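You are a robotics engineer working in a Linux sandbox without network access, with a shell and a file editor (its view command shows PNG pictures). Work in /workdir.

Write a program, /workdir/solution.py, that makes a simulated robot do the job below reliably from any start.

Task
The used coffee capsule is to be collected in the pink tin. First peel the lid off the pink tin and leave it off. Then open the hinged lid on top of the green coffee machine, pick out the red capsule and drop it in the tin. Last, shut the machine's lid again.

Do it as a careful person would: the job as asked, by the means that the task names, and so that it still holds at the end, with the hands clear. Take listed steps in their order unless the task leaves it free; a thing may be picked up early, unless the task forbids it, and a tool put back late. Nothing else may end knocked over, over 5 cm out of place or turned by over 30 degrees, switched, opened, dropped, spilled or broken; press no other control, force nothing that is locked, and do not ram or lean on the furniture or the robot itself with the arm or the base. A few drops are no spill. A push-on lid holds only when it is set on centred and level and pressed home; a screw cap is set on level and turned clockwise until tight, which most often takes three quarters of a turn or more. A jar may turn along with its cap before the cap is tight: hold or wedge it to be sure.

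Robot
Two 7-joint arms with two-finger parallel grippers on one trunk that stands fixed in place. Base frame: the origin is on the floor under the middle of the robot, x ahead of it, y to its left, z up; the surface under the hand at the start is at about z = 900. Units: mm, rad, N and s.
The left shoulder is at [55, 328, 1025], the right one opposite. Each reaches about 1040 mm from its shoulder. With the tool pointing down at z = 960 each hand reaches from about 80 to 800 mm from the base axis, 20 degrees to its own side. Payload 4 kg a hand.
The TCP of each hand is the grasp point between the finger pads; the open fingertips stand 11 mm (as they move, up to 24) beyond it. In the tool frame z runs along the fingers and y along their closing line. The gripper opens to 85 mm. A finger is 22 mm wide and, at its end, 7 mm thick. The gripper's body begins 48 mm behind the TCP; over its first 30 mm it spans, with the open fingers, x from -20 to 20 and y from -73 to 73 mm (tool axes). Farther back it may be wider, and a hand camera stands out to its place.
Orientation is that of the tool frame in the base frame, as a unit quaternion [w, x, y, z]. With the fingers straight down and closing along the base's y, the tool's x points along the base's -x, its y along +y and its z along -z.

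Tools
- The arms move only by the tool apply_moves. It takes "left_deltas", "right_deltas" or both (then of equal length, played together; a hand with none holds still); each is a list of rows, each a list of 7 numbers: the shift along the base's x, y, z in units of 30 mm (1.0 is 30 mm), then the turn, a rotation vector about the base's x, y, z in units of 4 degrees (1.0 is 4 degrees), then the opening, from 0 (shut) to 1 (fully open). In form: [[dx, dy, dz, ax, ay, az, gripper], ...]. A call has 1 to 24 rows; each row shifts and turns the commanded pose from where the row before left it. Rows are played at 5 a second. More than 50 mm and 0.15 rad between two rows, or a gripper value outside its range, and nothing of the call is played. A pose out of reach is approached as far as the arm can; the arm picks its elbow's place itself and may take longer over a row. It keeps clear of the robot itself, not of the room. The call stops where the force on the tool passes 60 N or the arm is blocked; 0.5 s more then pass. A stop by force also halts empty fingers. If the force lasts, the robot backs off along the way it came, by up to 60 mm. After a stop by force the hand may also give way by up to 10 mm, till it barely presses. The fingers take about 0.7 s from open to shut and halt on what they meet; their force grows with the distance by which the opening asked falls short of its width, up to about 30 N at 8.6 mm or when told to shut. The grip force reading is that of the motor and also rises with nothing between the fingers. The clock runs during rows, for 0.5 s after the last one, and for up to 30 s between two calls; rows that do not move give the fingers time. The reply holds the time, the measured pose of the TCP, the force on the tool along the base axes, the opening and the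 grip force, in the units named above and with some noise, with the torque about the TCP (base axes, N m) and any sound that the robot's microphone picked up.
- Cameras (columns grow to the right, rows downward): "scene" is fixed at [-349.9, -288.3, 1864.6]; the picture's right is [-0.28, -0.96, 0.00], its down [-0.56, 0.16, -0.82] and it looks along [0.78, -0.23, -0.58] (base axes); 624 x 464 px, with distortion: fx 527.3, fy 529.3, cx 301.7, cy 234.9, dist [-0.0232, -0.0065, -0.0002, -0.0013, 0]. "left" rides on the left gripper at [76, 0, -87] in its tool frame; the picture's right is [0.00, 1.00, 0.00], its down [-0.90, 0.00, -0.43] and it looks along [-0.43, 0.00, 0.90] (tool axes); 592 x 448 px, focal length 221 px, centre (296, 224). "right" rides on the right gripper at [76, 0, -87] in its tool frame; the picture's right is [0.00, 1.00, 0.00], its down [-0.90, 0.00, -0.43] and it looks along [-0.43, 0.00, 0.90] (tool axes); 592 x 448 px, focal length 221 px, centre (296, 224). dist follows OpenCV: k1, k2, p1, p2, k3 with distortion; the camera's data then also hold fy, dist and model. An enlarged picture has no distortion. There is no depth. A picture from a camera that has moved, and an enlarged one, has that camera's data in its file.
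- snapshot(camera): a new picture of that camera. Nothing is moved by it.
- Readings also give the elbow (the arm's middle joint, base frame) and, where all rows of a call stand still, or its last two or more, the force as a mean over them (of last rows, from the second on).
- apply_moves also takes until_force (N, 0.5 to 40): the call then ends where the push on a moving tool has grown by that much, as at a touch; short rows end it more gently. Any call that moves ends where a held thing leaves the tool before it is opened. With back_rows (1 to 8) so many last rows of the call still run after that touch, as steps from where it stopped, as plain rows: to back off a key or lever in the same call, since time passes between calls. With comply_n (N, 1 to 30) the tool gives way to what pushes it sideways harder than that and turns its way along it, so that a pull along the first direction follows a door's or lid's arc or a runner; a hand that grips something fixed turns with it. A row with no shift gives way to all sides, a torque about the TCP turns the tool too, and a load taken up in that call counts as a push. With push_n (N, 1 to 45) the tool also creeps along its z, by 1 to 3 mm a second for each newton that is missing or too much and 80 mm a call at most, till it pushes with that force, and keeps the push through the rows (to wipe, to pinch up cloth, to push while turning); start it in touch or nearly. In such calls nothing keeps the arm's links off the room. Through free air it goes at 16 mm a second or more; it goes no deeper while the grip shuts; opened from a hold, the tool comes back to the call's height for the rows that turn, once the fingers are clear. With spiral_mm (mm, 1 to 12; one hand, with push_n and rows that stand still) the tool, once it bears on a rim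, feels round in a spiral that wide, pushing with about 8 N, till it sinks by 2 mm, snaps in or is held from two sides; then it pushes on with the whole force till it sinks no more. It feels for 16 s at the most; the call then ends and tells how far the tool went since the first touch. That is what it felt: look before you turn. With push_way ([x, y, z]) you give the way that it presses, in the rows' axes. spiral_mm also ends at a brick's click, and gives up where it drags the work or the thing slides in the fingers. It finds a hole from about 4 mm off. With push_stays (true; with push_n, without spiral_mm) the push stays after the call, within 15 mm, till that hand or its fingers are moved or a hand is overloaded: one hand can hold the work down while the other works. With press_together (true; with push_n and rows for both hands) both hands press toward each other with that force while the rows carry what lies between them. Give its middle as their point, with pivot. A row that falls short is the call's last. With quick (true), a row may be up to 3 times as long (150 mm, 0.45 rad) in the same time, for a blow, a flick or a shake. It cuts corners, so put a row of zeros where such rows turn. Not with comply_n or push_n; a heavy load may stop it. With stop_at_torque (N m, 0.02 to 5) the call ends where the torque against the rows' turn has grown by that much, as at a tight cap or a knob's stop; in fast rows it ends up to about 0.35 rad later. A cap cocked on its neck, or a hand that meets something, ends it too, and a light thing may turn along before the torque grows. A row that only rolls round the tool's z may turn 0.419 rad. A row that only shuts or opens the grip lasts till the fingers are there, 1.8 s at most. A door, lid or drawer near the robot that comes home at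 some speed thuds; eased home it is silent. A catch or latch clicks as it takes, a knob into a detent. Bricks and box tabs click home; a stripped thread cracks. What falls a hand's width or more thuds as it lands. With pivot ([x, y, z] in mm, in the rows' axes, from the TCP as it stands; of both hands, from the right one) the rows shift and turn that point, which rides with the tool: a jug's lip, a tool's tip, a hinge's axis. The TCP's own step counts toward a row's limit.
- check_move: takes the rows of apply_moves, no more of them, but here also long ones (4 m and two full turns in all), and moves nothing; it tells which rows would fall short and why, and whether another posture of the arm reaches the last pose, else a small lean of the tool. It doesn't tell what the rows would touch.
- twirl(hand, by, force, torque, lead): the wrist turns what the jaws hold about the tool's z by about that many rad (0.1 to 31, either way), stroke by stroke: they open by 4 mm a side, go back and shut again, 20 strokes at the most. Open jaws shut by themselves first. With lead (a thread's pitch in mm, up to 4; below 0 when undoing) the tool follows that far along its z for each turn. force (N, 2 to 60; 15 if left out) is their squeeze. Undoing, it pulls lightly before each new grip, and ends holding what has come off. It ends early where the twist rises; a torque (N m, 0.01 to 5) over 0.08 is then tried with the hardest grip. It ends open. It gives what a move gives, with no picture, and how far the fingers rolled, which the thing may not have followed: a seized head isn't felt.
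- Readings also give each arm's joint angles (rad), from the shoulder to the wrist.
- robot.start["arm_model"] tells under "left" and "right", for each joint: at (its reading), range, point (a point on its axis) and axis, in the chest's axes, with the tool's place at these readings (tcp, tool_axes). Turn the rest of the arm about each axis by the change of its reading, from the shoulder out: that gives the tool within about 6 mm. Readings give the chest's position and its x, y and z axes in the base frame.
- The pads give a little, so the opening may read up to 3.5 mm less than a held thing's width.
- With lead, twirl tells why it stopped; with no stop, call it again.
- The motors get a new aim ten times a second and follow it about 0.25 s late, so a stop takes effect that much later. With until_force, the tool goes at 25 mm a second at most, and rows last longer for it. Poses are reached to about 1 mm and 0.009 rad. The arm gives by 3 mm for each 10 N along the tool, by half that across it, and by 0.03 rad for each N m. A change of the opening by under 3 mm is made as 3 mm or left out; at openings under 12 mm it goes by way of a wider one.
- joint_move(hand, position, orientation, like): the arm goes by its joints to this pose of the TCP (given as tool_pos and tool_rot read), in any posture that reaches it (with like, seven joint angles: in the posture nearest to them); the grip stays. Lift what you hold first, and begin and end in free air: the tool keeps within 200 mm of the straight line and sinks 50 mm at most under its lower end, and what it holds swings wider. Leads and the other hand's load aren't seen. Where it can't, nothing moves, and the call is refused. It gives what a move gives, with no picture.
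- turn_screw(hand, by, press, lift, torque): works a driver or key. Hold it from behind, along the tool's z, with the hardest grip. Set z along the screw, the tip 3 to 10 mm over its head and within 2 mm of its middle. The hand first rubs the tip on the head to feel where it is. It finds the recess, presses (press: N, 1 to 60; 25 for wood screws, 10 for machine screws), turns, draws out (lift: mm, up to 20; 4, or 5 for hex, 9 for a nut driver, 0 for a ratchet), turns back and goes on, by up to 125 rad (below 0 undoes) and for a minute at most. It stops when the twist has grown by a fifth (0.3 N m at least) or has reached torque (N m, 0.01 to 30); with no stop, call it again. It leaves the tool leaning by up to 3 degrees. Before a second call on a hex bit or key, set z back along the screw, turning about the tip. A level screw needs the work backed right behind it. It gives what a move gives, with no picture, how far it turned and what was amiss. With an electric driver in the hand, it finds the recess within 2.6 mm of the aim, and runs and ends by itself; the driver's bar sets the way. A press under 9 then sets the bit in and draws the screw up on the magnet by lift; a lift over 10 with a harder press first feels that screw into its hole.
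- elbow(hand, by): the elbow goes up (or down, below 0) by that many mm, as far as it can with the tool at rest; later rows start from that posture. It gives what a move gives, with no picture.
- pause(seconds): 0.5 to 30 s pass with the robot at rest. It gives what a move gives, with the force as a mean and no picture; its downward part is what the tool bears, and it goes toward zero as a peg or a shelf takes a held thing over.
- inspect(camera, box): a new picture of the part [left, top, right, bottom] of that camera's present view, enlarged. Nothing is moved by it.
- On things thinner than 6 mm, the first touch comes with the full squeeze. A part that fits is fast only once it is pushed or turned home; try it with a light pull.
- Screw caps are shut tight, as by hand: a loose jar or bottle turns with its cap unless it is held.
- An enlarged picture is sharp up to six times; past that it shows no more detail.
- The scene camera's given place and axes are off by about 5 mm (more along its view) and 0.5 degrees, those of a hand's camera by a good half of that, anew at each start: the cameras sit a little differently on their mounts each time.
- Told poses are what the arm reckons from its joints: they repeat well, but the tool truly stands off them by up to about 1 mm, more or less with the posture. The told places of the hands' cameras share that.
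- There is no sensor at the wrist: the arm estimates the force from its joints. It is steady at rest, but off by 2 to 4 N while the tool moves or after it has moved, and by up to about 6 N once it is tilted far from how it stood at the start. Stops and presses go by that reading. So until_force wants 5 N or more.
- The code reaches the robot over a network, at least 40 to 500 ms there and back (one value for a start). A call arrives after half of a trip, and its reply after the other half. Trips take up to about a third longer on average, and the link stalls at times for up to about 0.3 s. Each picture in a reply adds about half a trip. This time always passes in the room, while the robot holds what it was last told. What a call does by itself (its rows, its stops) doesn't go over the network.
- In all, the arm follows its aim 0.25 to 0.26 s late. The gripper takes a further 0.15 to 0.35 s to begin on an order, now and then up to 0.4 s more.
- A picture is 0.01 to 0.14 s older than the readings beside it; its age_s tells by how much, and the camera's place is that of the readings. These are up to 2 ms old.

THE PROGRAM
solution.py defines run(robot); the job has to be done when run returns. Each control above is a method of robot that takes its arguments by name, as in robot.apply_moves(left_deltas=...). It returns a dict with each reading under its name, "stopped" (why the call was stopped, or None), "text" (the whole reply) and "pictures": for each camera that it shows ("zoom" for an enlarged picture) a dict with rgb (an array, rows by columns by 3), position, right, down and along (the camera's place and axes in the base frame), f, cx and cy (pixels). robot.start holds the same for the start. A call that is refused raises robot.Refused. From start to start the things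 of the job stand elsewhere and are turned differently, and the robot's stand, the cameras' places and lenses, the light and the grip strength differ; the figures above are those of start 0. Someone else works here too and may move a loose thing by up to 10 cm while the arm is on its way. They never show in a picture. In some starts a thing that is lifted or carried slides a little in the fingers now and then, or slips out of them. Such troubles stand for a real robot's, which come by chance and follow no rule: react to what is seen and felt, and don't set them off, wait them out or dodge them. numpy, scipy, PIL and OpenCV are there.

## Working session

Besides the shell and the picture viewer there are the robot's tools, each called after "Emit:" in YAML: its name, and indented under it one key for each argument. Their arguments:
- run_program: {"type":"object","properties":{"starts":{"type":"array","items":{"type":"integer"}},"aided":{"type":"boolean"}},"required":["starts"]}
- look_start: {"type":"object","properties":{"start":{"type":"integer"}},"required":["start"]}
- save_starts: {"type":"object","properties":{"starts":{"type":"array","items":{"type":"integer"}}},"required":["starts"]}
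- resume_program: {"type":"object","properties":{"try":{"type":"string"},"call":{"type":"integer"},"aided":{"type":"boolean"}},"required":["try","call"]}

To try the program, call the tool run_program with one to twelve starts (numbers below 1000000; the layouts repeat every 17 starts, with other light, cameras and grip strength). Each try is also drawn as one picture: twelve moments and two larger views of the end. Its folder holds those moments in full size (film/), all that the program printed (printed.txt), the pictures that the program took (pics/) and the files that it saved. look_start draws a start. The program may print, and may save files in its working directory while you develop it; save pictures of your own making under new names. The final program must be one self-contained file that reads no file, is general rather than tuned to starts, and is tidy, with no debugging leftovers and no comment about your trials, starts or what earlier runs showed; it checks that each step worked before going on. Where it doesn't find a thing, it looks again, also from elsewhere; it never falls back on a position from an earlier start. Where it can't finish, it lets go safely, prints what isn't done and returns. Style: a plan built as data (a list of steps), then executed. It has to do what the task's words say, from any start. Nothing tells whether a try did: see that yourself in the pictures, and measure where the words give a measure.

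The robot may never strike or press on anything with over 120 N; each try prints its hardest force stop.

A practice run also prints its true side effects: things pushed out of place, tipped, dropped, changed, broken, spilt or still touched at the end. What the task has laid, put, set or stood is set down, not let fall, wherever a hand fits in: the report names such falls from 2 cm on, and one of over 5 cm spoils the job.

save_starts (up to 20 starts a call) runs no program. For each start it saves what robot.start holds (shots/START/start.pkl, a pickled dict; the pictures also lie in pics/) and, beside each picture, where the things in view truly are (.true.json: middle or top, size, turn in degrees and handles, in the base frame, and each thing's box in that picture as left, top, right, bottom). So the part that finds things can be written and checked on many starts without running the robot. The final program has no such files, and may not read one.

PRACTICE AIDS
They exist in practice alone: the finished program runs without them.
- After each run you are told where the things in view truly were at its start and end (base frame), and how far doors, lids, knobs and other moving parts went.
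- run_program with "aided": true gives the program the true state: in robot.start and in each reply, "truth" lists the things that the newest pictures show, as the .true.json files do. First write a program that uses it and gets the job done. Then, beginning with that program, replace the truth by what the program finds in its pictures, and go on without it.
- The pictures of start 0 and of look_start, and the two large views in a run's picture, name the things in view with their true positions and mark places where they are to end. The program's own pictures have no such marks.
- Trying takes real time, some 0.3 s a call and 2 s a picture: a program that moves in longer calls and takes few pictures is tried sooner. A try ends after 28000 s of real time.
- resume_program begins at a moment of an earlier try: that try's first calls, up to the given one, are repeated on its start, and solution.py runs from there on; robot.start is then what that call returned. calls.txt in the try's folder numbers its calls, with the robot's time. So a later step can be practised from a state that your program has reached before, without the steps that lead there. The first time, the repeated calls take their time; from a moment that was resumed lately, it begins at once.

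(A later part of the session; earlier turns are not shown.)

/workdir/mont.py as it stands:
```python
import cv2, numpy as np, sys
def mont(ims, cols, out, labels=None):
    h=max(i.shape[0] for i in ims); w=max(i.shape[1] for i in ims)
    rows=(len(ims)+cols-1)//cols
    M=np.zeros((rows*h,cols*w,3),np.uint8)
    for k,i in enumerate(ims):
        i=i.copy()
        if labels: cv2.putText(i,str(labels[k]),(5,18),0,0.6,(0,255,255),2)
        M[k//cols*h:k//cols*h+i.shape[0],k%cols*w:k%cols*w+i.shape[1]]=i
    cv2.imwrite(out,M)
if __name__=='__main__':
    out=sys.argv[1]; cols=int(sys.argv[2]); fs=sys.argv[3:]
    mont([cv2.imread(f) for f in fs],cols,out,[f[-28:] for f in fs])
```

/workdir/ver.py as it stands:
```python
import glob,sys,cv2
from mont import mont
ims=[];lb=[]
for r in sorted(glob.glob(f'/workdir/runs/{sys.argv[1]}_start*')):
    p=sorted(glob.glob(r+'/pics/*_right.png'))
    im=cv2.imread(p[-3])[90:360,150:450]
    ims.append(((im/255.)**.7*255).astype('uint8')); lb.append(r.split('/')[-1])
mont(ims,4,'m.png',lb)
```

```bash
cd /workdir && cp m.png m32.png; python ver.py 034; cp m.png m34.png; for r in runs/034_*; do echo $r; grep -A14 "STEP take the tin to" $r/log.txt | cut -c1-170 | grep -v "^STEP hold" | head -14; done
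```

```text
runs/034_start129
STEP take the tin to where both hands reach it
  19 r 30.3 [ 396.7 -419.  1035.1] F [-2.1  1.9 -1. ] w 85.1 q [-0.8  0.2 -0.7  1.7  0.1  1.3 -2. ] el [ 101. -385. 1440.]  
  look 9 hover_over_tin []
  21 r 31.3 [ 395.1 -420.5 1035.3] F [ 0.4  1.2 -1. ] w 85.1 q [-0.8  0.2 -0.7  1.8  0.1  1.3 -2. ] el [ 100. -384. 1440.]  
  22 r 33.1 [ 395.5 -419.7 1011.9] F [-0.1  1.3 -1.2] w 85.1 q [-0.8  0.2 -0.7  1.8  0.1  1.2 -2.1] el [ 107. -390. 1439.]  
  23 r 34.8 [ 395.2 -419.9 1012.6] F [-1.8 -0.3 -0.5] w 81.5 q [-0.8  0.2 -0.7  1.8  0.1  1.2 -2.1] el [ 106. -389. 1439.]  
  24 r 35.9 [ 395.  -420.2 1018.9] F [ 0.5  0.2 -4.5] w 81.5 q [-0.8  0.2 -0.7  1.8  0.1  1.2 -2. ] el [ 104. -387. 1439.]  
  25 r 37.5 [ 396.3 -418.9 1019.5] F [ 0.1 -0.1 -3.9] w 81.5 q [-0.8  0.2 -0.7  1.8  0.1  1.2 -1.8] el [ 105. -390. 1439.]  
  26 r 38.7 [ 396.6 -419.  1012.7] F [-0.3  2.  -2. ] w 81.5 q [-0.8  0.2 -0.7  1.8  0.1  1.2 -1.8] el [ 107. -392. 1438.]  
  cpu 0.3 tin (array([ 396.7, -418.4]), np.float64(-20.3)) side 270 machine (array([ 823.9, -575.4]), array([-223.5,    0. ])) glow 0.0
  27 l 51.4 [ 437.4 -308.7 1016.7] F [ 1.1 -2.6 -4.6] w 85.1 q [ 1.   1.   0.8  1.2  1.3 -1.5 -1.2] el [ 254.   33. 1251.]  
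  28 l 52.6 [ 423.  -347.7  969.7] F [ 0.9 -0.3 -2.8] w 85.1 q [ 1.1  1.1  0.8  1.2  1.2 -1.5 -1.2] el [ 251.    8. 1218.]  
  29 l 55.8 [ 401.7 -403.5  945.1] F [ 1.  -0.2 -3.9] w 85.1 q [ 1.1  1.2  0.7  1.1  1.2 -1.4 -1.2] el [ 243.  -11. 1191.]  
  30 l 57.6 [ 402.6 -403.2  945.2] F [ 3.1  0.  -4.2] w 73.6 q [ 1.1  1.2  0.7  1.1  1.2 -1.4 -1.2] el [ 242.  -11. 1191.]  
runs/034_start146
STEP take the tin to where both hands reach it
  19 r 31.4 [ 396.9 -418.2 1035.1] F [-0.9 -0.5  0.2] w 85.2 q [-0.8  0.2 -0.7  1.7  0.1  1.3 -2.1] el [ 101. -383. 1440.]  
  look 9 hover_over_tin []
  21 r 32.6 [ 395.  -422.  1035.4] F [-0.8  0.8 -1.2] w 85.2 q [-0.8  0.2 -0.7  1.8  0.1  1.3 -2. ] el [  99. -383. 1441.]  
  22 r 34.5 [ 395.2 -421.8 1011.9] F [-1.4 -0.9  0.5] w 85.2 q [-0.8  0.2 -0.6  1.8  0.1  1.2 -2.1] el [ 107. -389. 1439.]  
  23 r 36.6 [ 395.2 -421.9 1012.4] F [-2.1 -0.7  0. ] w 81.6 q [-0.8  0.2 -0.6  1.8  0.1  1.2 -2.1] el [ 107. -389. 1439.]  
  24 r 37.8 [ 394.6 -422.  1018.6] F [-0.8 -0.5 -2.6] w 81.6 q [-0.8  0.2 -0.6  1.8  0.1  1.2 -2. ] el [ 104. -386. 1440.]  
  25 r 39.4 [ 397.  -418.7 1019. ] F [-0.8 -0.5 -2.3] w 81.6 q [-0.8  0.2 -0.7  1.8  0.1  1.2 -1.8] el [ 105. -389. 1439.]  
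  26 r 40.4 [ 397.3 -418.7 1012.4] F [-1.3  0.5 -0.8] w 81.6 q [-0.8  0.2 -0.7  1.8  0.1  1.2 -1.8] el [ 108. -391. 1438.]  
  cpu 0.3 tin (array([ 397.3, -418.7]), np.float64(-20.4)) side 270 machine (array([ 826.2, -580.9]), array([-226.9,    0. ])) glow 0.0
  27 l 53.3 [ 437.6 -308.7 1016.6] F [ 3.4 -0.8 -0.7] w 85.2 q [ 1.   1.   0.8  1.2  1.3 -1.5 -1.2] el [ 255.   32. 1249.]  
  28 l 54.5 [ 423.9 -348.2  969.5] F [3.3 0.3 1.5] w 85.2 q [ 1.   1.1  0.7  1.2  1.2 -1.5 -1.2] el [ 254.   11. 1218.]  
  29 l 57.7 [ 402.5 -403.9  945.3] F [ 2.6 -0.6  0.3] w 85.2 q [ 1.1  1.2  0.7  1.   1.2 -1.4 -1.2] el [ 243.  -11. 1189.]  
  30 l 59.5 [ 402.5 -404.1  945.5] F [ 2.4 -0.4  0.1] w 73.6 q [ 1.1  1.2  0.7  1.   1.2 -1.4 -1.2] el [ 244.  -11. 1189.]  
runs/034_start163
STEP take the tin to where both hands reach it
  19 r 32.1 [ 395.8 -419.6 1035.6] F [-1.  -0.8  0.1] w 85.3 q [-0.8  0.2 -0.7  1.8  0.1  1.3 -2.1] el [ 100. -383. 1440.]  
  look 9 hover_over_tin []
  21 r 33.2 [ 395.4 -420.8 1035.5] F [-2.7 -1.5  0.9] w 85.3 q [-0.8  0.2 -0.7  1.8  0.1  1.3 -2. ] el [  99. -383. 1440.]  
  22 r 35.0 [ 394.9 -420.9 1012.6] F [-0.8  0.2 -0.8] w 85.3 q [-0.8  0.2 -0.7  1.8  0.1  1.2 -2.1] el [ 106. -389. 1439.]  
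  23 r 36.6 [ 394.8 -420.9 1012.7] F [-1.1 -0.9  1. ] w 81.5 q [-0.8  0.2 -0.7  1.8  0.1  1.2 -2.1] el [ 106. -389. 1439.]  
  24 r 37.8 [ 394.7 -421.2 1018.5] F [-1.2 -1.3 -4.1] w 81.5 q [-0.8  0.2 -0.7  1.8  0.1  1.2 -2.1] el [ 103. -387. 1440.]  
  25 r 39.4 [ 395.7 -418.8 1019.6] F [-1.5 -0.4 -3.2] w 81.5 q [-0.8  0.2 -0.7  1.8  0.1  1.2 -1.8] el [ 104. -389. 1439.]  
  26 r 40.3 [ 395.8 -419.2 1012.8] F [-0.9  1.1 -1. ] w 81.5 q [-0.8  0.2 -0.7  1.8  0.1  1.2 -1.8] el [ 106. -391. 1439.]  
  cpu 0.3 tin (array([ 395.5, -420.4]), np.float64(-20.6)) side 270 machine (array([ 822.3, -585.7]), array([-223.8,    0. ])) glow 0.0
  27 l 52.5 [ 436.6 -311.  1016.6] F [ 0.9 -0.3 -1.9] w 85.3 q [ 1.   1.   0.8  1.2  1.3 -1.5 -1.2] el [ 254.   30. 1248.]  
  28 l 53.6 [ 422.2 -350.   968.8] F [-0.7 -0.8 -2.1] w 85.3 q [ 1.   1.1  0.7  1.2  1.2 -1.5 -1.2] el [ 253.    9. 1217.]  
  29 l 56.7 [ 400.9 -406.2  945. ] F [-1.  -0.9 -0.5] w 85.3 q [ 1.1  1.2  0.7  1.   1.2 -1.4 -1.2] el [ 242.  -13. 1188.]  
  30 l 58.6 [ 400.8 -405.9  944.9] F [-0.6 -1.  -0.5] w 73.7 q [ 1.1  1.2  0.7  1.   1.2 -1.4 -1.2] el [ 243.  -12. 1188.]  
runs/034_start4005
STEP take the tin to where both hands reach it
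  19 r 35.5 [ 395.9 -418.6 1035.1] F [0.2 0.8 1.1] w 85.3 q [-0.8  0.2 -0.7  1.8  0.1  1.3 -2.1] el [ 100. -383. 1440.]  
  look 9 hover_over_tin []
  21 r 37.6 [ 430.7 -369.1 1034.4] F [-0.2  0.3  1. ] w 85.3 q [-0.7  0.2 -0.7  1.7  0.2  1.3 -2.3] el [ 132. -394. 1434.]  
  look 10 hover_over_tin []
  23 r 39.7 [ 397.1 -419.6 1035.1] F [1.1 0.5 0.6] w 85.3 q [-0.8  0.2 -0.6  1.8  0.1  1.3 -2. ] el [ 101. -382. 1440.]  
  24 r 41.6 [ 397.  -419.6 1012.1] F [-0.7  0.1  0.4] w 85.3 q [-0.8  0.2 -0.6  1.8  0.1  1.2 -2.1] el [ 108. -388. 1439.]  
  25 r 43.5 [ 397.1 -419.7 1012.8] F [-0.3 -0.3  0.6] w 81.5 q [-0.8  0.2 -0.6  1.8  0.1  1.2 -2.1] el [ 108. -388. 1439.]  
  26 r 44.8 [ 396.8 -419.5 1018.8] F [-0.2  1.1 -3. ] w 81.5 q [-0.8  0.2 -0.6  1.8  0.1  1.2 -2.1] el [ 106. -386. 1439.]  
  27 r 46.5 [ 396.3 -418.7 1019.4] F [ 0.8  0.3 -2.5] w 81.5 q [-0.9  0.2 -0.7  1.8  0.1  1.2 -1.8] el [ 104. -392. 1439.]  
  28 r 47.7 [ 396.3 -418.6 1012.7] F [ 1.1 -0.2  0.3] w 81.5 q [-0.8  0.2 -0.7  1.8  0.1  1.2 -1.8] el [ 107. -393. 1438.]  
  cpu 0.7 tin (array([ 395.6, -419.4]), np.float64(-20.5)) side 270 machine (array([ 827.4, -571.7]), array([-224.7,    0. ])) glow 0.0
  29 l 59.2 [ 436.3 -309.9 1016.4] F [-1.5  1.3  2.4] w 85.3 q [ 1.   1.   0.8  1.2  1.3 -1.5 -1.2] el [ 254.   31. 1250.]  
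  30 l 60.5 [ 422.4 -349.1  969.5] F [-0.2  2.2 -1.1] w 85.3 q [ 1.1  1.1  0.8  1.2  1.2 -1.5 -1.2] el [ 251.    8. 1217.]  
```

View /workdir/m32.png

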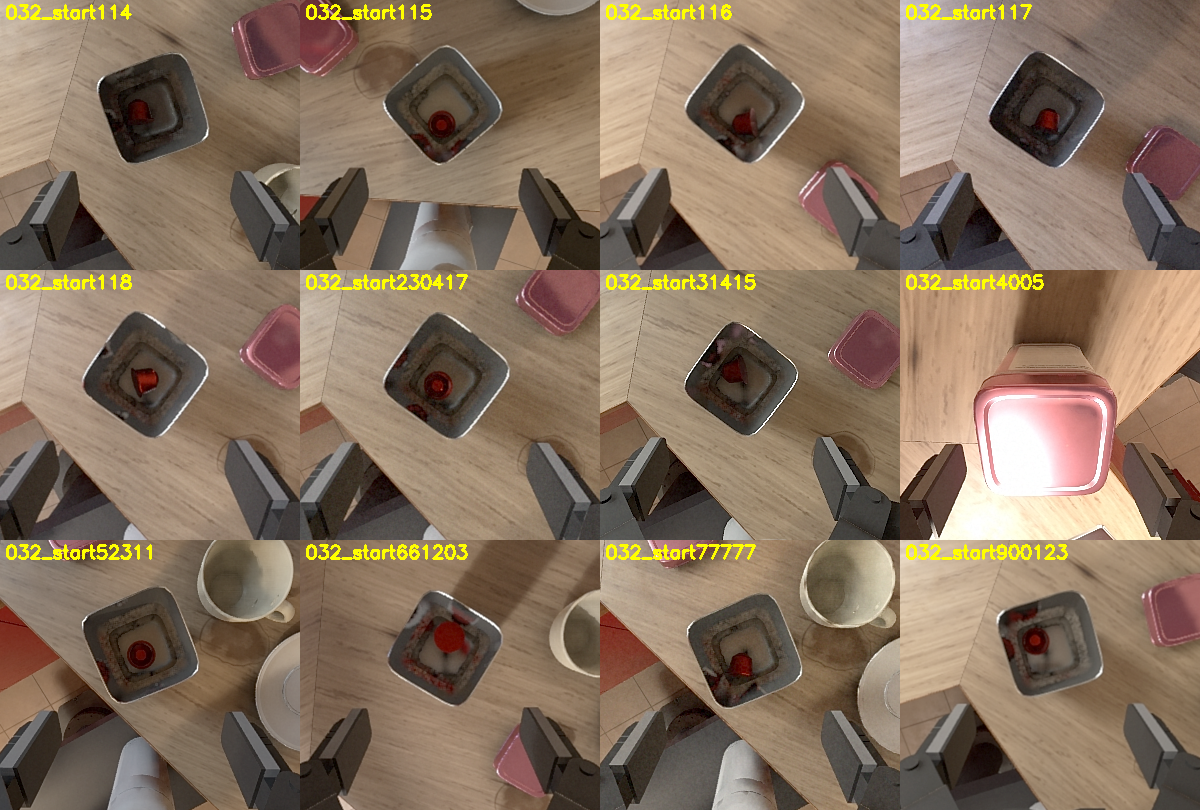

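View /workdir/m34.png

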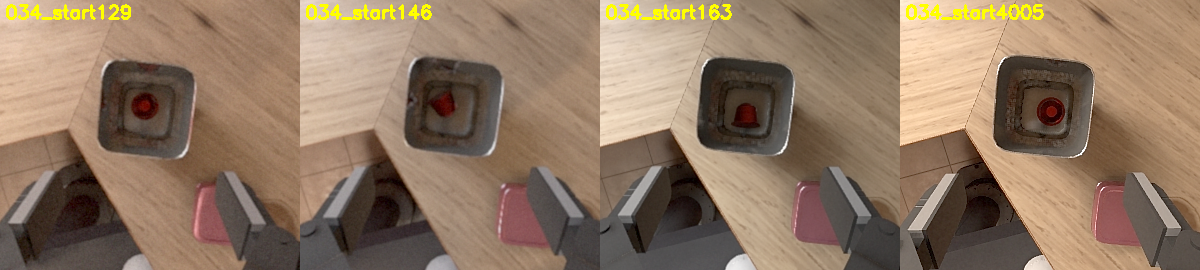

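```bash
cd /workdir && cp core.py core_035.py && cp core.py solution.py && python -m pyflakes solution.py 2>/dev/null; awk 'length>120' solution.py | wc -l; grep -n "open(\|pickle\|truth\|print(" solution.py
```

```text
0
654:    def see_tin_open(self):
1083:            print(f'Could not {step.name}: {trouble}')
1090:                print('Not done:', '; '.join(job.undone() or [step.name]))
1093:    print("Done: the capsule is in the open tin and the machine's lid is shut.")
```

Emit:
run_program:
  starts: [204,205,206,207,208,209,210,211,212,213,214,215]

```text
start 204: the program ran to its end; ended at 167 s after 86 calls; force stops 0; side effects: none; picture: runs/035_start204/film.png
truly, at the start (base frame, mm): tea tin middle [313.0, -572.0, 956.0], turned -69.0 degrees; capsule lid middle [777.0, -532.0, 1113.0], turned to -0.0 degrees (shut 0.0, open 95.0); teacup middle [147.0, -707.0, 931.0], turned -154.0 degrees; lid middle [313.0, -572.0, 1007.0], turned -69.0 degrees; espresso cup middle [223.0, -831.0, 928.0], turned -144.0 degrees; waste knob middle [518.0, 229.0, 908.0], turned to -0.0 degrees (shut 0.0, open 70.0); saucer middle [0.0, -737.0, 910.0], turned -164.0 degrees; espresso cup middle [132.0, -877.0, 928.0], turned 166.0 degrees; mild roast coffee capsule middle [30.0, -883.0, 913.0], turned -90.0 degrees; ramekin middle [260.0, -767.0, 1456.0], turned -165.0 degrees; mild roast coffee capsule middle [47.0, -942.0, 913.0], turned -90.0 degrees; dark roast coffee capsule middle [-30.0, -899.0, 913.0], turned -90.0 degrees; dark roast coffee capsule middle [-13.0, -959.0, 913.0], turned -90.0 degrees; strawberry jam jar middle [368.0, -748.0, 1484.0], turned -165.0 degrees
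truly, at the end (base frame, mm): tea tin middle [313.0, -572.0, 956.0], turned -69.0 degrees; capsule lid middle [777.0, -532.0, 1113.0], turned to -0.0 degrees (shut 0.0, open 95.0); cup stand middle [739.0, -492.0, 920.0], turned -137.0 degrees; kitchen roll middle [917.0, -437.0, 1040.0], turned -90.0 degrees; waste knob middle [518.0, 229.0, 908.0], turned to -0.0 degrees (shut 0.0, open 70.0); large cup button middle [854.0, -633.0, 1130.0], slid to -0.0 (shut 0.0, open 2.0); small cup button middle [872.0, -616.0, 1130.0], slid to -0.0 (shut 0.0, open 2.0); coffee machine middle [835.0, -595.0, 1014.0], turned -137.0 degrees; small white pot middle [761.0, -562.0, 1445.0], turned -90.0 degrees; lid middle [458.0, -485.0, 909.0], turned -69.0 degrees; charger cord middle [964.0, -504.0, 1079.0]; slatted wooden block middle [953.0, -283.0, 1031.0], turned -91.0 degrees; sweetener box middle [816.0, -559.0, 1451.0], turned -165.0 degrees; honey jar middle [713.0, -615.0, 1471.0], turned -145.0 degrees; small cream jug middle [868.0, -540.0, 1455.0], turned -118.0 degrees; kitchen roll holder middle [917.0, -437.0, 1064.0], turned -104.0 degrees
truly, parts that move: capsule lid turns from 0 (shut) to 95 (open) degrees: -0 at the start, -0 to 95 on the way, -0 at the end; waste knob turns from 0 (shut) to 70 (open) degrees: -0 at the start, -0 to -0 on the way, -0 at the end; small cup button slides from 0 (shut) to 2 (open) mm: -0 at the start, -0 to -0 on the way, -0 at the end; large cup button slides from 0 (shut) to 2 (open) mm: -0 at the start, -0 to -0 on the way, -0 at the end; frother button slides from 0 (shut) to 2 (open) mm: -0 at the start, -0 to -0 on the way, -0 at the end
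Done: the capsule is in the open tin and the machine's lid is shut.

start 205: the program ran to its end; ended at 195 s after 99 calls; force stops 0; side effects: none; picture: runs/035_start205/film.png
truly, at the start (base frame, mm): tea tin middle [273.0, -632.0, 956.0], turned 92.0 degrees; capsule lid middle [727.0, -582.0, 1113.0], turned to -0.0 degrees (shut 0.0, open 95.0); waste knob middle [468.0, 179.0, 908.0], turned to -0.0 degrees (shut 0.0, open 70.0); lid middle [273.0, -632.0, 1007.0], turned 92.0 degrees; cup stand middle [689.0, -542.0, 920.0], turned -137.0 degrees; tap spout middle [762.0, 133.0, 1148.0], turned to 0.0 degrees (shut -15.0, open 95.0)
truly, at the end (base frame, mm): tea tin middle [272.0, -635.0, 956.0], turned 91.0 degrees; capsule lid middle [727.0, -582.0, 1113.0], turned to -0.0 degrees (shut 0.0, open 95.0); cup stand middle [689.0, -542.0, 920.0], turned -137.0 degrees; kitchen roll middle [867.0, -487.0, 1040.0], turned -90.0 degrees; waste knob middle [468.0, 179.0, 908.0], turned to -0.0 degrees (shut 0.0, open 70.0); large cup button middle [804.0, -683.0, 1130.0], slid to -0.0 (shut 0.0, open 2.0); small cup button middle [822.0, -666.0, 1130.0], slid to -0.0 (shut 0.0, open 2.0); coffee machine middle [785.0, -645.0, 1014.0], turned -137.0 degrees; small white pot middle [711.0, -612.0, 1445.0], turned -90.0 degrees; charger cord middle [914.0, -554.0, 1079.0]; slatted wooden block middle [903.0, -333.0, 1031.0], turned -91.0 degrees; sweetener box middle [766.0, -609.0, 1451.0], turned -165.0 degrees; kitchen roll holder middle [867.0, -487.0, 1064.0], turned -104.0 degrees; small cream jug middle [818.0, -590.0, 1455.0], turned -118.0 degrees; ristretto coffee capsule middle [766.0, -609.0, 1482.0], turned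 -90.0 degrees; frother lid middle [689.0, -820.0, 1080.0], turned -152.0 degrees
truly, parts that move: capsule lid turns from 0 (shut) to 95 (open) degrees: -0 at the start, -0 to 95 on the way, -0 at the end; waste knob turns from 0 (shut) to 70 (open) degrees: -0 at the start, -0 to -0 on the way, -0 at the end; tap spout turns from -15 (shut) to 95 (open) degrees: 0 at the start, 0 to 0 on the way, 0 at the end; frother button slides from 0 (shut) to 2 (open) mm: -0 at the start, -0 to -0 on the way, -0 at the end; small cup button slides from 0 (shut) to 2 (open) mm: -0 at the start, -0 to -0 on the way, -0 at the end; large cup button slides from 0 (shut) to 2 (open) mm: -0 at the start, -0 to -0 on the way, -0 at the end
Done: the capsule is in the open tin and the machine's lid is shut.

start 206: the program ran to its end; ended at 162 s after 85 calls; force stops 0; side effects: none; picture: runs/035_start206/film.png
truly, at the start (base frame, mm): tea tin middle [254.0, -440.0, 956.0], turned -97.0 degrees; capsule lid middle [777.0, -532.0, 1113.0], turned to -0.0 degrees (shut 0.0, open 95.0); lid middle [254.0, -440.0, 1007.0], turned -97.0 degrees; waste knob middle [518.0, 229.0, 908.0], turned to -0.0 degrees (shut 0.0, open 70.0); teacup middle [253.0, -566.0, 931.0], turned -154.0 degrees; espresso cup middle [329.0, -690.0, 928.0], turned -144.0 degrees; saucer middle [106.0, -597.0, 910.0], turned -164.0 degrees
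truly, at the end (base frame, mm): tea tin middle [254.0, -440.0, 956.0], turned -97.0 degrees; capsule lid middle [777.0, -532.0, 1113.0], turned to -0.0 degrees (shut 0.0, open 95.0);  coffee capsule middle [269.0, -450.0, 917.0], turned -168.0 degrees; cup stand middle [739.0, -492.0, 920.0], turned -137.0 degrees; kitchen roll middle [917.0, -437.0, 1040.0], turned -90.0 degrees; large cup button middle [854.0, -633.0, 1130.0], slid to -0.0 (shut 0.0, open 2.0); waste knob middle [518.0, 229.0, 908.0], turned to -0.0 degrees (shut 0.0, open 70.0); small cup button middle [872.0, -616.0, 1130.0], slid to -0.0 (shut 0.0, open 2.0); coffee machine middle [835.0, -595.0, 1014.0], turned -137.0 degrees; small white pot middle [761.0, -562.0, 1445.0], turned -90.0 degrees; lid middle [420.0, -448.0, 909.0], turned -97.0 degrees; charger cord middle [964.0, -504.0, 1079.0]; slatted wooden block middle [953.0, -283.0, 1031.0], turned -91.0 degrees; sweetener box middle [816.0, -559.0, 1451.0], turned -165.0 degrees; honey jar middle [713.0, -615.0, 1471.0], turned -145.0 degrees; kitchen roll holder middle [917.0, -437.0, 1064.0], turned -104.0 degrees
truly, parts that move: capsule lid turns from 0 (shut) to 95 (open) degrees: -0 at the start, -0 to 94.9 on the way, -0 at the end; waste knob turns from 0 (shut) to 70 (open) degrees: -0 at the start, -0 to -0 on the way, -0 at the end; frother button slides from 0 (shut) to 2 (open) mm: -0 at the start, -0 to -0 on the way, -0 at the end; small cup button slides from 0 (shut) to 2 (open) mm: -0 at the start, -0 to -0 on the way, -0 at the end; large cup button slides from 0 (shut) to 2 (open) mm: -0 at the start, -0 to -0 on the way, -0 at the end
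Done: the capsule is in the open tin and the machine's lid is shut.

start 207: the program ran to its end; ended at 189 s after 98 calls; force stops 0; side effects: none; picture: runs/035_start207/film.png
truly, at the start (base frame, mm): tea tin middle [184.0, -525.0, 956.0], turned 121.0 degrees; capsule lid middle [777.0, -532.0, 1113.0], turned to -0.0 degrees (shut 0.0, open 95.0); lid middle [184.0, -525.0, 1007.0], turned 121.0 degrees; teacup middle [120.0, -707.0, 931.0], turned -154.0 degrees; espresso cup middle [196.0, -831.0, 928.0], turned -144.0 degrees; waste knob middle [518.0, 229.0, 908.0], turned to -0.0 degrees (shut 0.0, open 70.0); espresso cup middle [105.0, -877.0, 928.0], turned 166.0 degrees; saucer middle [-27.0, -737.0, 910.0], turned -164.0 degrees; ramekin middle [260.0, -767.0, 1456.0], turned -165.0 degrees; mild roast coffee capsule middle [3.0, -883.0, 913.0], turned -90.0 degrees; mild roast coffee capsule middle [20.0, -942.0, 913.0], turned -90.0 degrees; strawberry jam jar middle [368.0, -748.0, 1484.0], turned -165.0 degrees
truly, at the end (base frame, mm): tea tin middle [185.0, -524.0, 956.0], turned 120.0 degrees; capsule lid middle [777.0, -532.0, 1113.0], turned to -0.0 degrees (shut 0.0, open 95.0);  coffee capsule middle [186.0, -523.0, 917.0], turned -106.0 degrees; cup stand middle [739.0, -492.0, 920.0], turned -137.0 degrees; kitchen roll middle [917.0, -437.0, 1040.0], turned -90.0 degrees; waste knob middle [518.0, 229.0, 908.0], turned to -0.0 degrees (shut 0.0, open 70.0); large cup button middle [854.0, -633.0, 1130.0], slid to -0.0 (shut 0.0, open 2.0); small cup button middle [872.0, -616.0, 1130.0], slid to -0.0 (shut 0.0, open 2.0); coffee machine middle [835.0, -595.0, 1014.0], turned -137.0 degrees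; small white pot middle [761.0, -562.0, 1445.0], turned -90.0 degrees; charger cord middle [964.0, -504.0, 1079.0]; slatted wooden block middle [953.0, -283.0, 1031.0], turned -91.0 degrees; sweetener box middle [816.0, -559.0, 1451.0], turned -165.0 degrees; honey jar middle [713.0, -615.0, 1471.0], turned -145.0 degrees; kitchen roll holder middle [917.0, -437.0, 1064.0], turned -104.0 degrees; small cream jug middle [868.0, -540.0, 1455.0], turned -118.0 degrees
truly, parts that move: capsule lid turns from 0 (shut) to 95 (open) degrees: -0 at the start, -0 to 94.8 on the way, -0 at the end; waste knob turns from 0 (shut) to 70 (open) degrees: -0 at the start, -0 to -0 on the way, -0 at the end; frother button slides from 0 (shut) to 2 (open) mm: -0 at the start, -0 to -0 on the way, -0 at the end; small cup button slides from 0 (shut) to 2 (open) mm: -0 at the start, -0 to -0 on the way, -0 at the end; large cup button slides from 0 (shut) to 2 (open) mm: -0 at the start, -0 to -0 on the way, -0 at the end
Done: the capsule is in the open tin and the machine's lid is shut.

start 208: the program ran to its end; ended at 190 s after 100 calls; force stops 0; side effects: none; picture: runs/035_start208/film.png
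truly, at the start (base frame, mm): tea tin middle [-11.0, -721.0, 956.0], turned 9.0 degrees; capsule lid middle [208.0, -961.0, 1113.0], turned to -0.0 degrees (shut 0.0, open 95.0); waste knob middle [564.0, -240.0, 908.0], turned to -0.0 degrees (shut 0.0, open 70.0); tap spout middle [739.0, -480.0, 1148.0], turned to 0.0 degrees (shut -15.0, open 95.0); tap lever middle [726.0, -524.0, 1012.0], turned to 0.0 degrees (shut 0.0, open 30.0); tap temperature collar middle [738.0, -512.0, 963.0], turned to -0.0 degrees (shut -30.0, open 45.0); sink plug middle [527.0, -366.0, 752.0], turned -135.0 degrees
truly, at the end (base frame, mm): tea tin middle [-11.0, -720.0, 956.0], turned 7.0 degrees; capsule lid middle [208.0, -961.0, 1113.0], turned to -0.0 degrees (shut 0.0, open 95.0); lid middle [304.0, -724.0, 909.0], turned -8.0 degrees; cup stand middle [210.0, -906.0, 920.0], turned 178.0 degrees; kitchen roll middle [375.0, -993.0, 1040.0], turned -135.0 degrees; large cup button middle [192.0, -1087.0, 1130.0], slid to -0.0 (shut 0.0, open 2.0); small cup button middle [216.0, -1088.0, 1130.0], slid to -0.0 (shut 0.0, open 2.0); coffee machine middle [205.0, -1046.0, 1014.0], turned 178.0 degrees; small white pot middle [176.0, -971.0, 1445.0], turned -135.0 degrees; charger cord middle [360.0, -1073.0, 1079.0]; slatted wooden block middle [509.0, -909.0, 1031.0], turned -136.0 degrees; sweetener box middle [217.0, -1008.0, 1451.0], turned 150.0 degrees; honey jar middle [105.0, -974.0, 1471.0], turned 170.0 degrees; kitchen roll holder middle [375.0, -993.0, 1064.0], turned -149.0 degrees; small cream jug middle [267.0, -1031.0, 1455.0], turned -163.0 degrees; ristretto coffee capsule middle [217.0, -1008.0, 1482.0], turned -135.0 degrees
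truly, parts that move: capsule lid turns from 0 (shut) to 95 (open) degrees: -0 at the start, -0 to 94.9 on the way, -0 at the end; waste knob turns from 0 (shut) to 70 (open) degrees: -0 at the start, -0 to -0 on the way, -0 at the end; tap spout turns from -15 (shut) to 95 (open) degrees: 0 at the start, 0 to 0 on the way, 0 at the end; tap lever turns from 0 (shut) to 30 (open) degrees: 0 at the start, 0 to 0 on the way, 0 at the end; tap temperature collar turns from -30 (shut) to 45 (open) degrees: -0 at the start, -0 to -0 on the way, -0 at the end; frother button slides from 0 (shut) to 2 (open) mm: -0 at the start, -0 to -0 on the way, -0 at the end; small cup button slides from 0 (shut) to 2 (open) mm: -0 at the start, -0 to -0 on the way, -0 at the end; large cup button slides from 0 (shut) to 2 (open) mm: -0 at the start, -0 to -0 on the way, -0 at the end
Done: the capsule is in the open tin and the machine's lid is shut.

start 209: the program ran to its end; ended at 172 s after 92 calls; force stops 0; side effects: none; picture: runs/035_start209/film.png
truly, at the start (base frame, mm): tea tin middle [438.0, -554.0, 956.0], turned 44.0 degrees; capsule lid middle [777.0, -532.0, 1113.0], turned to -0.0 degrees (shut 0.0, open 95.0); lid middle [438.0, -554.0, 1007.0], turned 44.0 degrees; waste knob middle [518.0, 229.0, 908.0], turned to -0.0 degrees (shut 0.0, open 70.0); teacup middle [362.0, -707.0, 931.0], turned -154.0 degrees
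truly, at the end (base frame, mm): tea tin middle [438.0, -556.0, 956.0], turned 29.0 degrees; capsule lid middle [777.0, -532.0, 1113.0], turned to -0.0 degrees (shut 0.0, open 95.0);  coffee capsule middle [437.0, -548.0, 917.0], turned -82.0 degrees; cup stand middle [739.0, -492.0, 920.0], turned -137.0 degrees; kitchen roll middle [917.0, -437.0, 1040.0], turned -90.0 degrees; waste knob middle [518.0, 229.0, 908.0], turned to -0.0 degrees (shut 0.0, open 70.0); large cup button middle [854.0, -633.0, 1130.0], slid to -0.0 (shut 0.0, open 2.0); small cup button middle [872.0, -616.0, 1130.0], slid to -0.0 (shut 0.0, open 2.0); coffee machine middle [835.0, -595.0, 1014.0], turned -137.0 degrees; small white pot middle [761.0, -562.0, 1445.0], turned -90.0 degrees; charger cord middle [964.0, -504.0, 1079.0]; slatted wooden block middle [953.0, -283.0, 1031.0], turned -91.0 degrees; sweetener box middle [816.0, -559.0, 1451.0], turned -165.0 degrees; honey jar middle [713.0, -615.0, 1471.0], turned -145.0 degrees; kitchen roll holder middle [917.0, -437.0, 1064.0], turned -104.0 degrees; small cream jug middle [868.0, -540.0, 1455.0], turned -118.0 degrees
truly, parts that move: capsule lid turns from 0 (shut) to 95 (open) degrees: -0 at the start, -0 to 94.6 on the way, -0 at the end; waste knob turns from 0 (shut) to 70 (open) degrees: -0 at the start, -0 to -0 on the way, -0 at the end; large cup button slides from 0 (shut) to 2 (open) mm: -0 at the start, -0 to -0 on the way, -0 at the end; small cup button slides from 0 (shut) to 2 (open) mm: -0 at the start, -0 to -0 on the way, -0 at the end; frother button slides from 0 (shut) to 2 (open) mm: -0 at the start, -0 to -0 on the way, -0 at the end
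Done: the capsule is in the open tin and the machine's lid is shut.

start 210: the program ran to its end; ended at 185 s after 99 calls; force stops 0; side effects: none; picture: runs/035_start210/film.png
truly, at the start (base frame, mm): tea tin middle [406.0, -542.0, 956.0], turned -124.0 degrees; capsule lid middle [777.0, -532.0, 1113.0], turned to -0.0 degrees (shut 0.0, open 95.0); lid middle [406.0, -542.0, 1007.0], turned -124.0 degrees; waste knob middle [518.0, 229.0, 908.0], turned to -0.0 degrees (shut 0.0, open 70.0); teacup middle [253.0, -624.0, 931.0], turned -154.0 degrees
truly, at the end (base frame, mm): tea tin middle [407.0, -545.0, 956.0], turned -123.0 degrees; capsule lid middle [777.0, -532.0, 1113.0], turned to -0.0 degrees (shut 0.0, open 95.0); lid middle [522.0, -396.0, 909.0], turned -155.0 degrees; cup stand middle [739.0, -492.0, 920.0], turned -137.0 degrees; kitchen roll middle [917.0, -437.0, 1040.0], turned -90.0 degrees; waste knob middle [518.0, 229.0, 908.0], turned to -0.0 degrees (shut 0.0, open 70.0); large cup button middle [854.0, -633.0, 1130.0], slid to -0.0 (shut 0.0, open 2.0); small cup button middle [872.0, -616.0, 1130.0], slid to -0.0 (shut 0.0, open 2.0); coffee machine middle [835.0, -595.0, 1014.0], turned -137.0 degrees; small white pot middle [761.0, -562.0, 1445.0], turned -90.0 degrees; charger cord middle [964.0, -504.0, 1079.0]; slatted wooden block middle [953.0, -283.0, 1031.0], turned -91.0 degrees; sweetener box middle [816.0, -559.0, 1451.0], turned -165.0 degrees; honey jar middle [713.0, -615.0, 1471.0], turned -145.0 degrees; kitchen roll holder middle [917.0, -437.0, 1064.0], turned -104.0 degrees; small cream jug middle [868.0, -540.0, 1455.0], turned -118.0 degrees
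truly, parts that move: capsule lid turns from 0 (shut) to 95 (open) degrees: -0 at the start, -0 to 95 on the way, -0 at the end; waste knob turns from 0 (shut) to 70 (open) degrees: -0 at the start, -0 to -0 on the way, -0 at the end; frother button slides from 0 (shut) to 2 (open) mm: -0 at the start, -0 to -0 on the way, -0 at the end; large cup button slides from 0 (shut) to 2 (open) mm: -0 at the start, -0 to -0 on the way, -0 at the end; small cup button slides from 0 (shut) to 2 (open) mm: -0 at the start, -0 to -0 on the way, -0 at the end
Done: the capsule is in the open tin and the machine's lid is shut.

start 211: the program ran to its end; ended at 175 s after 95 calls; force stops 0; side effects: none; picture: runs/035_start211/film.png
truly, at the start (base frame, mm): tea tin middle [409.0, -442.0, 956.0], turned 179.0 degrees; capsule lid middle [777.0, -532.0, 1113.0], turned to -0.0 degrees (shut 0.0, open 95.0); lid middle [409.0, -442.0, 1007.0], turned 179.0 degrees; waste knob middle [518.0, 229.0, 908.0], turned to -0.0 degrees (shut 0.0, open 70.0); teacup middle [253.0, -650.0, 931.0], turned -154.0 degrees
truly, at the end (base frame, mm): tea tin middle [409.0, -442.0, 956.0], turned 179.0 degrees; capsule lid middle [777.0, -532.0, 1113.0], turned to -0.0 degrees (shut 0.0, open 95.0); cup stand middle [739.0, -492.0, 920.0], turned -137.0 degrees; kitchen roll middle [917.0, -437.0, 1040.0], turned -90.0 degrees; waste knob middle [518.0, 229.0, 908.0], turned to -0.0 degrees (shut 0.0, open 70.0); small cup button middle [872.0, -616.0, 1130.0], slid to -0.0 (shut 0.0, open 2.0); large cup button middle [854.0, -633.0, 1130.0], slid to -0.0 (shut 0.0, open 2.0); coffee machine middle [835.0, -595.0, 1014.0], turned -137.0 degrees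; small white pot middle [761.0, -562.0, 1445.0], turned -90.0 degrees; charger cord middle [964.0, -504.0, 1079.0]; slatted wooden block middle [953.0, -283.0, 1031.0], turned -91.0 degrees; sweetener box middle [816.0, -559.0, 1451.0], turned -165.0 degrees; honey jar middle [713.0, -615.0, 1471.0], turned -145.0 degrees; kitchen roll holder middle [917.0, -437.0, 1064.0], turned -104.0 degrees; small cream jug middle [868.0, -540.0, 1455.0], turned -118.0 degrees; ristretto coffee capsule middle [816.0, -559.0, 1482.0], turned -90.0 degrees
truly, parts that move: capsule lid turns from 0 (shut) to 95 (open) degrees: -0 at the start, -0 to 94.6 on the way, -0 at the end; waste knob turns from 0 (shut) to 70 (open) degrees: -0 at the start, -0 to -0 on the way, -0 at the end; large cup button slides from 0 (shut) to 2 (open) mm: -0 at the start, -0 to -0 on the way, -0 at the end; small cup button slides from 0 (shut) to 2 (open) mm: -0 at the start, -0 to -0 on the way, -0 at the end; frother button slides from 0 (shut) to 2 (open) mm: -0 at the start, -0 to -0 on the way, -0 at the end
Done: the capsule is in the open tin and the machine's lid is shut.

start 212: the program ran to its end; ended at 181 s after 87 calls; force stops 0; side effects: none; picture: runs/035_start212/film.png
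truly, at the start (base frame, mm): tea tin middle [451.0, -428.0, 956.0], turned 168.0 degrees; capsule lid middle [777.0, -532.0, 1113.0], turned to -0.0 degrees (shut 0.0, open 95.0); lid middle [451.0, -428.0, 1007.0], turned 168.0 degrees; waste knob middle [518.0, 229.0, 908.0], turned to -0.0 degrees (shut 0.0, open 70.0); teacup middle [253.0, -606.0, 931.0], turned -154.0 degrees; espresso cup middle [329.0, -730.0, 928.0], turned -144.0 degrees
truly, at the end (base frame, mm): tea tin middle [451.0, -428.0, 956.0], turned 168.0 degrees; capsule lid middle [777.0, -532.0, 1113.0], turned to -0.0 degrees (shut 0.0, open 95.0); cup stand middle [739.0, -492.0, 920.0], turned -137.0 degrees; kitchen roll middle [917.0, -437.0, 1040.0], turned -90.0 degrees; waste knob middle [518.0, 229.0, 908.0], turned to -0.0 degrees (shut 0.0, open 70.0); large cup button middle [854.0, -633.0, 1130.0], slid to -0.0 (shut 0.0, open 2.0); small cup button middle [872.0, -616.0, 1130.0], slid to -0.0 (shut 0.0, open 2.0); coffee machine middle [835.0, -595.0, 1014.0], turned -137.0 degrees; small white pot middle [761.0, -562.0, 1445.0], turned -90.0 degrees; charger cord middle [964.0, -504.0, 1079.0]; slatted wooden block middle [953.0, -283.0, 1031.0], turned -91.0 degrees; sweetener box middle [816.0, -559.0, 1451.0], turned -165.0 degrees; honey jar middle [713.0, -615.0, 1471.0], turned -145.0 degrees; kitchen roll holder middle [917.0, -437.0, 1064.0], turned -104.0 degrees; small cream jug middle [868.0, -540.0, 1455.0], turned -118.0 degrees; ristretto coffee capsule middle [816.0, -559.0, 1482.0], turned -90.0 degrees
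truly, parts that move: capsule lid turns from 0 (shut) to 95 (open) degrees: -0 at the start, -0 to 95 on the way, -0 at the end; waste knob turns from 0 (shut) to 70 (open) degrees: -0 at the start, -0 to -0 on the way, -0 at the end; small cup button slides from 0 (shut) to 2 (open) mm: -0 at the start, -0 to -0 on the way, -0 at the end; large cup button slides from 0 (shut) to 2 (open) mm: -0 at the start, -0 to -0 on the way, -0 at the end; frother button slides from 0 (shut) to 2 (open) mm: -0 at the start, -0 to -0 on the way, -0 at the end
Done: the capsule is in the open tin and the machine's lid is shut.

start 213: the program ran to its end; ended at 169 s after 85 calls; force stops 0; side effects: none; picture: runs/035_start213/film.png
truly, at the start (base frame, mm): tea tin middle [356.0, -520.0, 956.0], turned -159.0 degrees; capsule lid middle [777.0, -532.0, 1113.0], turned to -0.0 degrees (shut 0.0, open 95.0); lid middle [356.0, -520.0, 1007.0], turned -159.0 degrees; waste knob middle [518.0, 229.0, 908.0], turned to -0.0 degrees (shut 0.0, open 70.0); teacup middle [253.0, -663.0, 931.0], turned -154.0 degrees
truly, at the end (base frame, mm): tea tin middle [357.0, -520.0, 956.0], turned -159.0 degrees; capsule lid middle [777.0, -532.0, 1113.0], turned to -0.0 degrees (shut 0.0, open 95.0); cup stand middle [739.0, -492.0, 920.0], turned -137.0 degrees; lid middle [503.0, -435.0, 909.0], turned -159.0 degrees; kitchen roll middle [917.0, -437.0, 1040.0], turned -90.0 degrees; waste knob middle [518.0, 229.0, 908.0], turned to -0.0 degrees (shut 0.0, open 70.0); large cup button middle [854.0, -633.0, 1130.0], slid to -0.0 (shut 0.0, open 2.0); small cup button middle [872.0, -616.0, 1130.0], slid to -0.0 (shut 0.0, open 2.0); coffee machine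 middle [835.0, -595.0, 1014.0], turned -137.0 degrees; small white pot middle [761.0, -562.0, 1445.0], turned -90.0 degrees; charger cord middle [964.0, -504.0, 1079.0]; slatted wooden block middle [953.0, -283.0, 1031.0], turned -91.0 degrees; sweetener box middle [816.0, -559.0, 1451.0], turned -165.0 degrees; honey jar middle [713.0, -615.0, 1471.0], turned -145.0 degrees; kitchen roll holder middle [917.0, -437.0, 1064.0], turned -104.0 degrees; small cream jug middle [868.0, -540.0, 1455.0], turned -118.0 degrees
truly, parts that move: capsule lid turns from 0 (shut) to 95 (open) degrees: -0 at the start, -0 to 95 on the way, -0 at the end; waste knob turns from 0 (shut) to 70 (open) degrees: -0 at the start, -0 to -0 on the way, -0 at the end; large cup button slides from 0 (shut) to 2 (open) mm: -0 at the start, -0 to -0 on the way, -0 at the end; small cup button slides from 0 (shut) to 2 (open) mm: -0 at the start, -0 to -0 on the way, -0 at the end; frother button slides from 0 (shut) to 2 (open) mm: -0 at the start, -0 to -0 on the way, -0 at the end
Done: the capsule is in the open tin and the machine's lid is shut.

start 214: the program ran to its end; ended at 180 s after 88 calls; force stops 0; side effects: none; picture: runs/035_start214/film.png
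truly, at the start (base frame, mm): tea tin middle [396.0, -420.0, 956.0], turned 54.0 degrees; capsule lid middle [777.0, -532.0, 1113.0], turned to -0.0 degrees (shut 0.0, open 95.0); lid middle [396.0, -420.0, 1007.0], turned 54.0 degrees; waste knob middle [518.0, 229.0, 908.0], turned to -0.0 degrees (shut 0.0, open 70.0); teacup middle [253.0, -677.0, 931.0], turned -154.0 degrees
truly, at the end (base frame, mm): tea tin middle [395.0, -421.0, 956.0], turned 68.0 degrees; capsule lid middle [777.0, -532.0, 1113.0], turned to -0.0 degrees (shut 0.0, open 95.0);  coffee capsule middle [394.0, -436.0, 917.0], turned 97.0 degrees; cup stand middle [739.0, -492.0, 920.0], turned -137.0 degrees; kitchen roll middle [917.0, -437.0, 1040.0], turned -90.0 degrees; waste knob middle [518.0, 229.0, 908.0], turned to -0.0 degrees (shut 0.0, open 70.0); small cup button middle [872.0, -616.0, 1130.0], slid to -0.0 (shut 0.0, open 2.0); large cup button middle [854.0, -633.0, 1130.0], slid to -0.0 (shut 0.0, open 2.0); coffee machine middle [835.0, -595.0, 1014.0], turned -137.0 degrees; small white pot middle [761.0, -562.0, 1445.0], turned -90.0 degrees; charger cord middle [964.0, -504.0, 1079.0]; slatted wooden block middle [953.0, -283.0, 1031.0], turned -91.0 degrees; sweetener box middle [816.0, -559.0, 1451.0], turned -165.0 degrees; honey jar middle [713.0, -615.0, 1471.0], turned -145.0 degrees; kitchen roll holder middle [917.0, -437.0, 1064.0], turned -104.0 degrees; small cream jug middle [868.0, -540.0, 1455.0], turned -118.0 degrees
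truly, parts that move: capsule lid turns from 0 (shut) to 95 (open) degrees: -0 at the start, -0 to 94.6 on the way, -0 at the end; waste knob turns from 0 (shut) to 70 (open) degrees: -0 at the start, -0 to -0 on the way, -0 at the end; frother button slides from 0 (shut) to 2 (open) mm: -0 at the start, -0 to -0 on the way, -0 at the end; large cup button slides from 0 (shut) to 2 (open) mm: -0 at the start, -0 to -0 on the way, -0 at the end; small cup button slides from 0 (shut) to 2 (open) mm: -0 at the start, -0 to -0 on the way, -0 at the end
Done: the capsule is in the open tin and the machine's lid is shut.

start 215: the program ran to its end; ended at 168 s after 90 calls; force stops 0; side effects: none; picture: runs/035_start215/film.png
truly, at the start (base frame, mm): tea tin middle [388.0, -465.0, 956.0], turned -173.0 degrees; capsule lid middle [777.0, -532.0, 1113.0], turned to -0.0 degrees (shut 0.0, open 95.0); lid middle [388.0, -465.0, 1007.0], turned -173.0 degrees; waste knob middle [518.0, 229.0, 908.0], turned to -0.0 degrees (shut 0.0, open 70.0); teacup middle [370.0, -707.0, 931.0], turned -154.0 degrees
truly, at the end (base frame, mm): tea tin middle [387.0, -466.0, 956.0], turned -174.0 degrees; capsule lid middle [777.0, -532.0, 1113.0], turned to -0.0 degrees (shut 0.0, open 95.0); cup stand middle [739.0, -492.0, 920.0], turned -137.0 degrees; kitchen roll middle [917.0, -437.0, 1040.0], turned -90.0 degrees; waste knob middle [518.0, 229.0, 908.0], turned to -0.0 degrees (shut 0.0, open 70.0); large cup button middle [854.0, -633.0, 1130.0], slid to -0.0 (shut 0.0, open 2.0); small cup button middle [872.0, -616.0, 1130.0], slid to -0.0 (shut 0.0, open 2.0); coffee machine middle [835.0, -595.0, 1014.0], turned -137.0 degrees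; small white pot middle [761.0, -562.0, 1445.0], turned -90.0 degrees; charger cord middle [964.0, -504.0, 1079.0]; slatted wooden block middle [953.0, -283.0, 1031.0], turned -91.0 degrees; sweetener box middle [816.0, -559.0, 1451.0], turned -165.0 degrees; honey jar middle [713.0, -615.0, 1471.0], turned -145.0 degrees; kitchen roll holder middle [917.0, -437.0, 1064.0], turned -104.0 degrees; small cream jug middle [868.0, -540.0, 1455.0], turned -118.0 degrees; ristretto coffee capsule middle [816.0, -559.0, 1482.0], turned -90.0 degrees
truly, parts that move: capsule lid turns from 0 (shut) to 95 (open) degrees: -0 at the start, -0 to 95 on the way, -0 at the end; waste knob turns from 0 (shut) to 70 (open) degrees: -0 at the start, -0 to -0 on the way, -0 at the end; frother button slides from 0 (shut) to 2 (open) mm: -0 at the start, -0 to -0 on the way, -0 at the end; large cup button slides from 0 (shut) to 2 (open) mm: -0 at the start, -0 to -0 on the way, -0 at the end; small cup button slides from 0 (shut) to 2 (open) mm: -0 at the start, -0 to -0 on the way, -0 at the end
Could not lay the lid aside: stopped in row 2 (right hand): the held thing left the tool; the commanded pose is now the measured one
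Done: the capsule is in the open tin and the machine's lid is shut.
```

```bash
cd /workdir && python ver.py 035; cp m.png m35.png; cut -c1-200 runs/035_start215/calls.txt | sed -n 22,50p; ls runs/035_start215/pics runs/035_start215/film
```

```text
22 32.0 s apply_moves
23 33.7 s apply_moves
24 42.0 s joint_move
25 43.2 s apply_moves
26 46.3 s apply_moves
27 48.1 s apply_moves
28 49.9 s apply_moves
29 51.8 s apply_moves
30 54.2 s apply_moves
31 55.4 s apply_moves
32 57.5 s apply_moves
33 58.9 s apply_moves
34 59.9 s apply_moves
35 60.7 s apply_moves
36 62.1 s apply_moves
37 64.2 s apply_moves
38 65.2 s apply_moves
39 68.1 s apply_moves
40 73.8 s joint_move
41 75.9 s apply_moves
42 77.0 s joint_move
43 78.9 s apply_moves
44 79.0 s snapshot
45 82.5 s apply_moves
46 82.5 s snapshot
47 85.9 s apply_moves
48 85.9 s snapshot
49 88.1 s apply_moves
50 94.3 s joint_move
runs/035_start215/film:
00_0s.png
01_14s.png
02_26s.png
03_42s.png
04_54s.png
05_65s.png
06_86s.png
07_101s.png
08_115s.png
09_130s.png
10_149s.png
11_168s.png

runs/035_start215/pics:
000_left.json
000_left.png
000_right.json
000_right.png
000_scene.json
000_scene.png
003_right.json
003_right.png
005_right.json
005_right.png
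008_right.json
008_right.png
010_right.json
010_right.png
012_right.json
012_right.png
014_right.json
014_right.png
017_right.json
017_right.png
019_right.json
019_right.png
022_right.json
022_right.png
024_right.json
024_right.png
056_right.json
056_right.png
058_right.json
058_right.png
061_right.json
061_right.png
065_right.json
065_right.png
067_right.json
067_right.png
080_right.json
080_right.png
092_right.json
092_right.png
097_right.json
097_right.png
101_right.json
101_right.png
111_right.json
111_right.png
```

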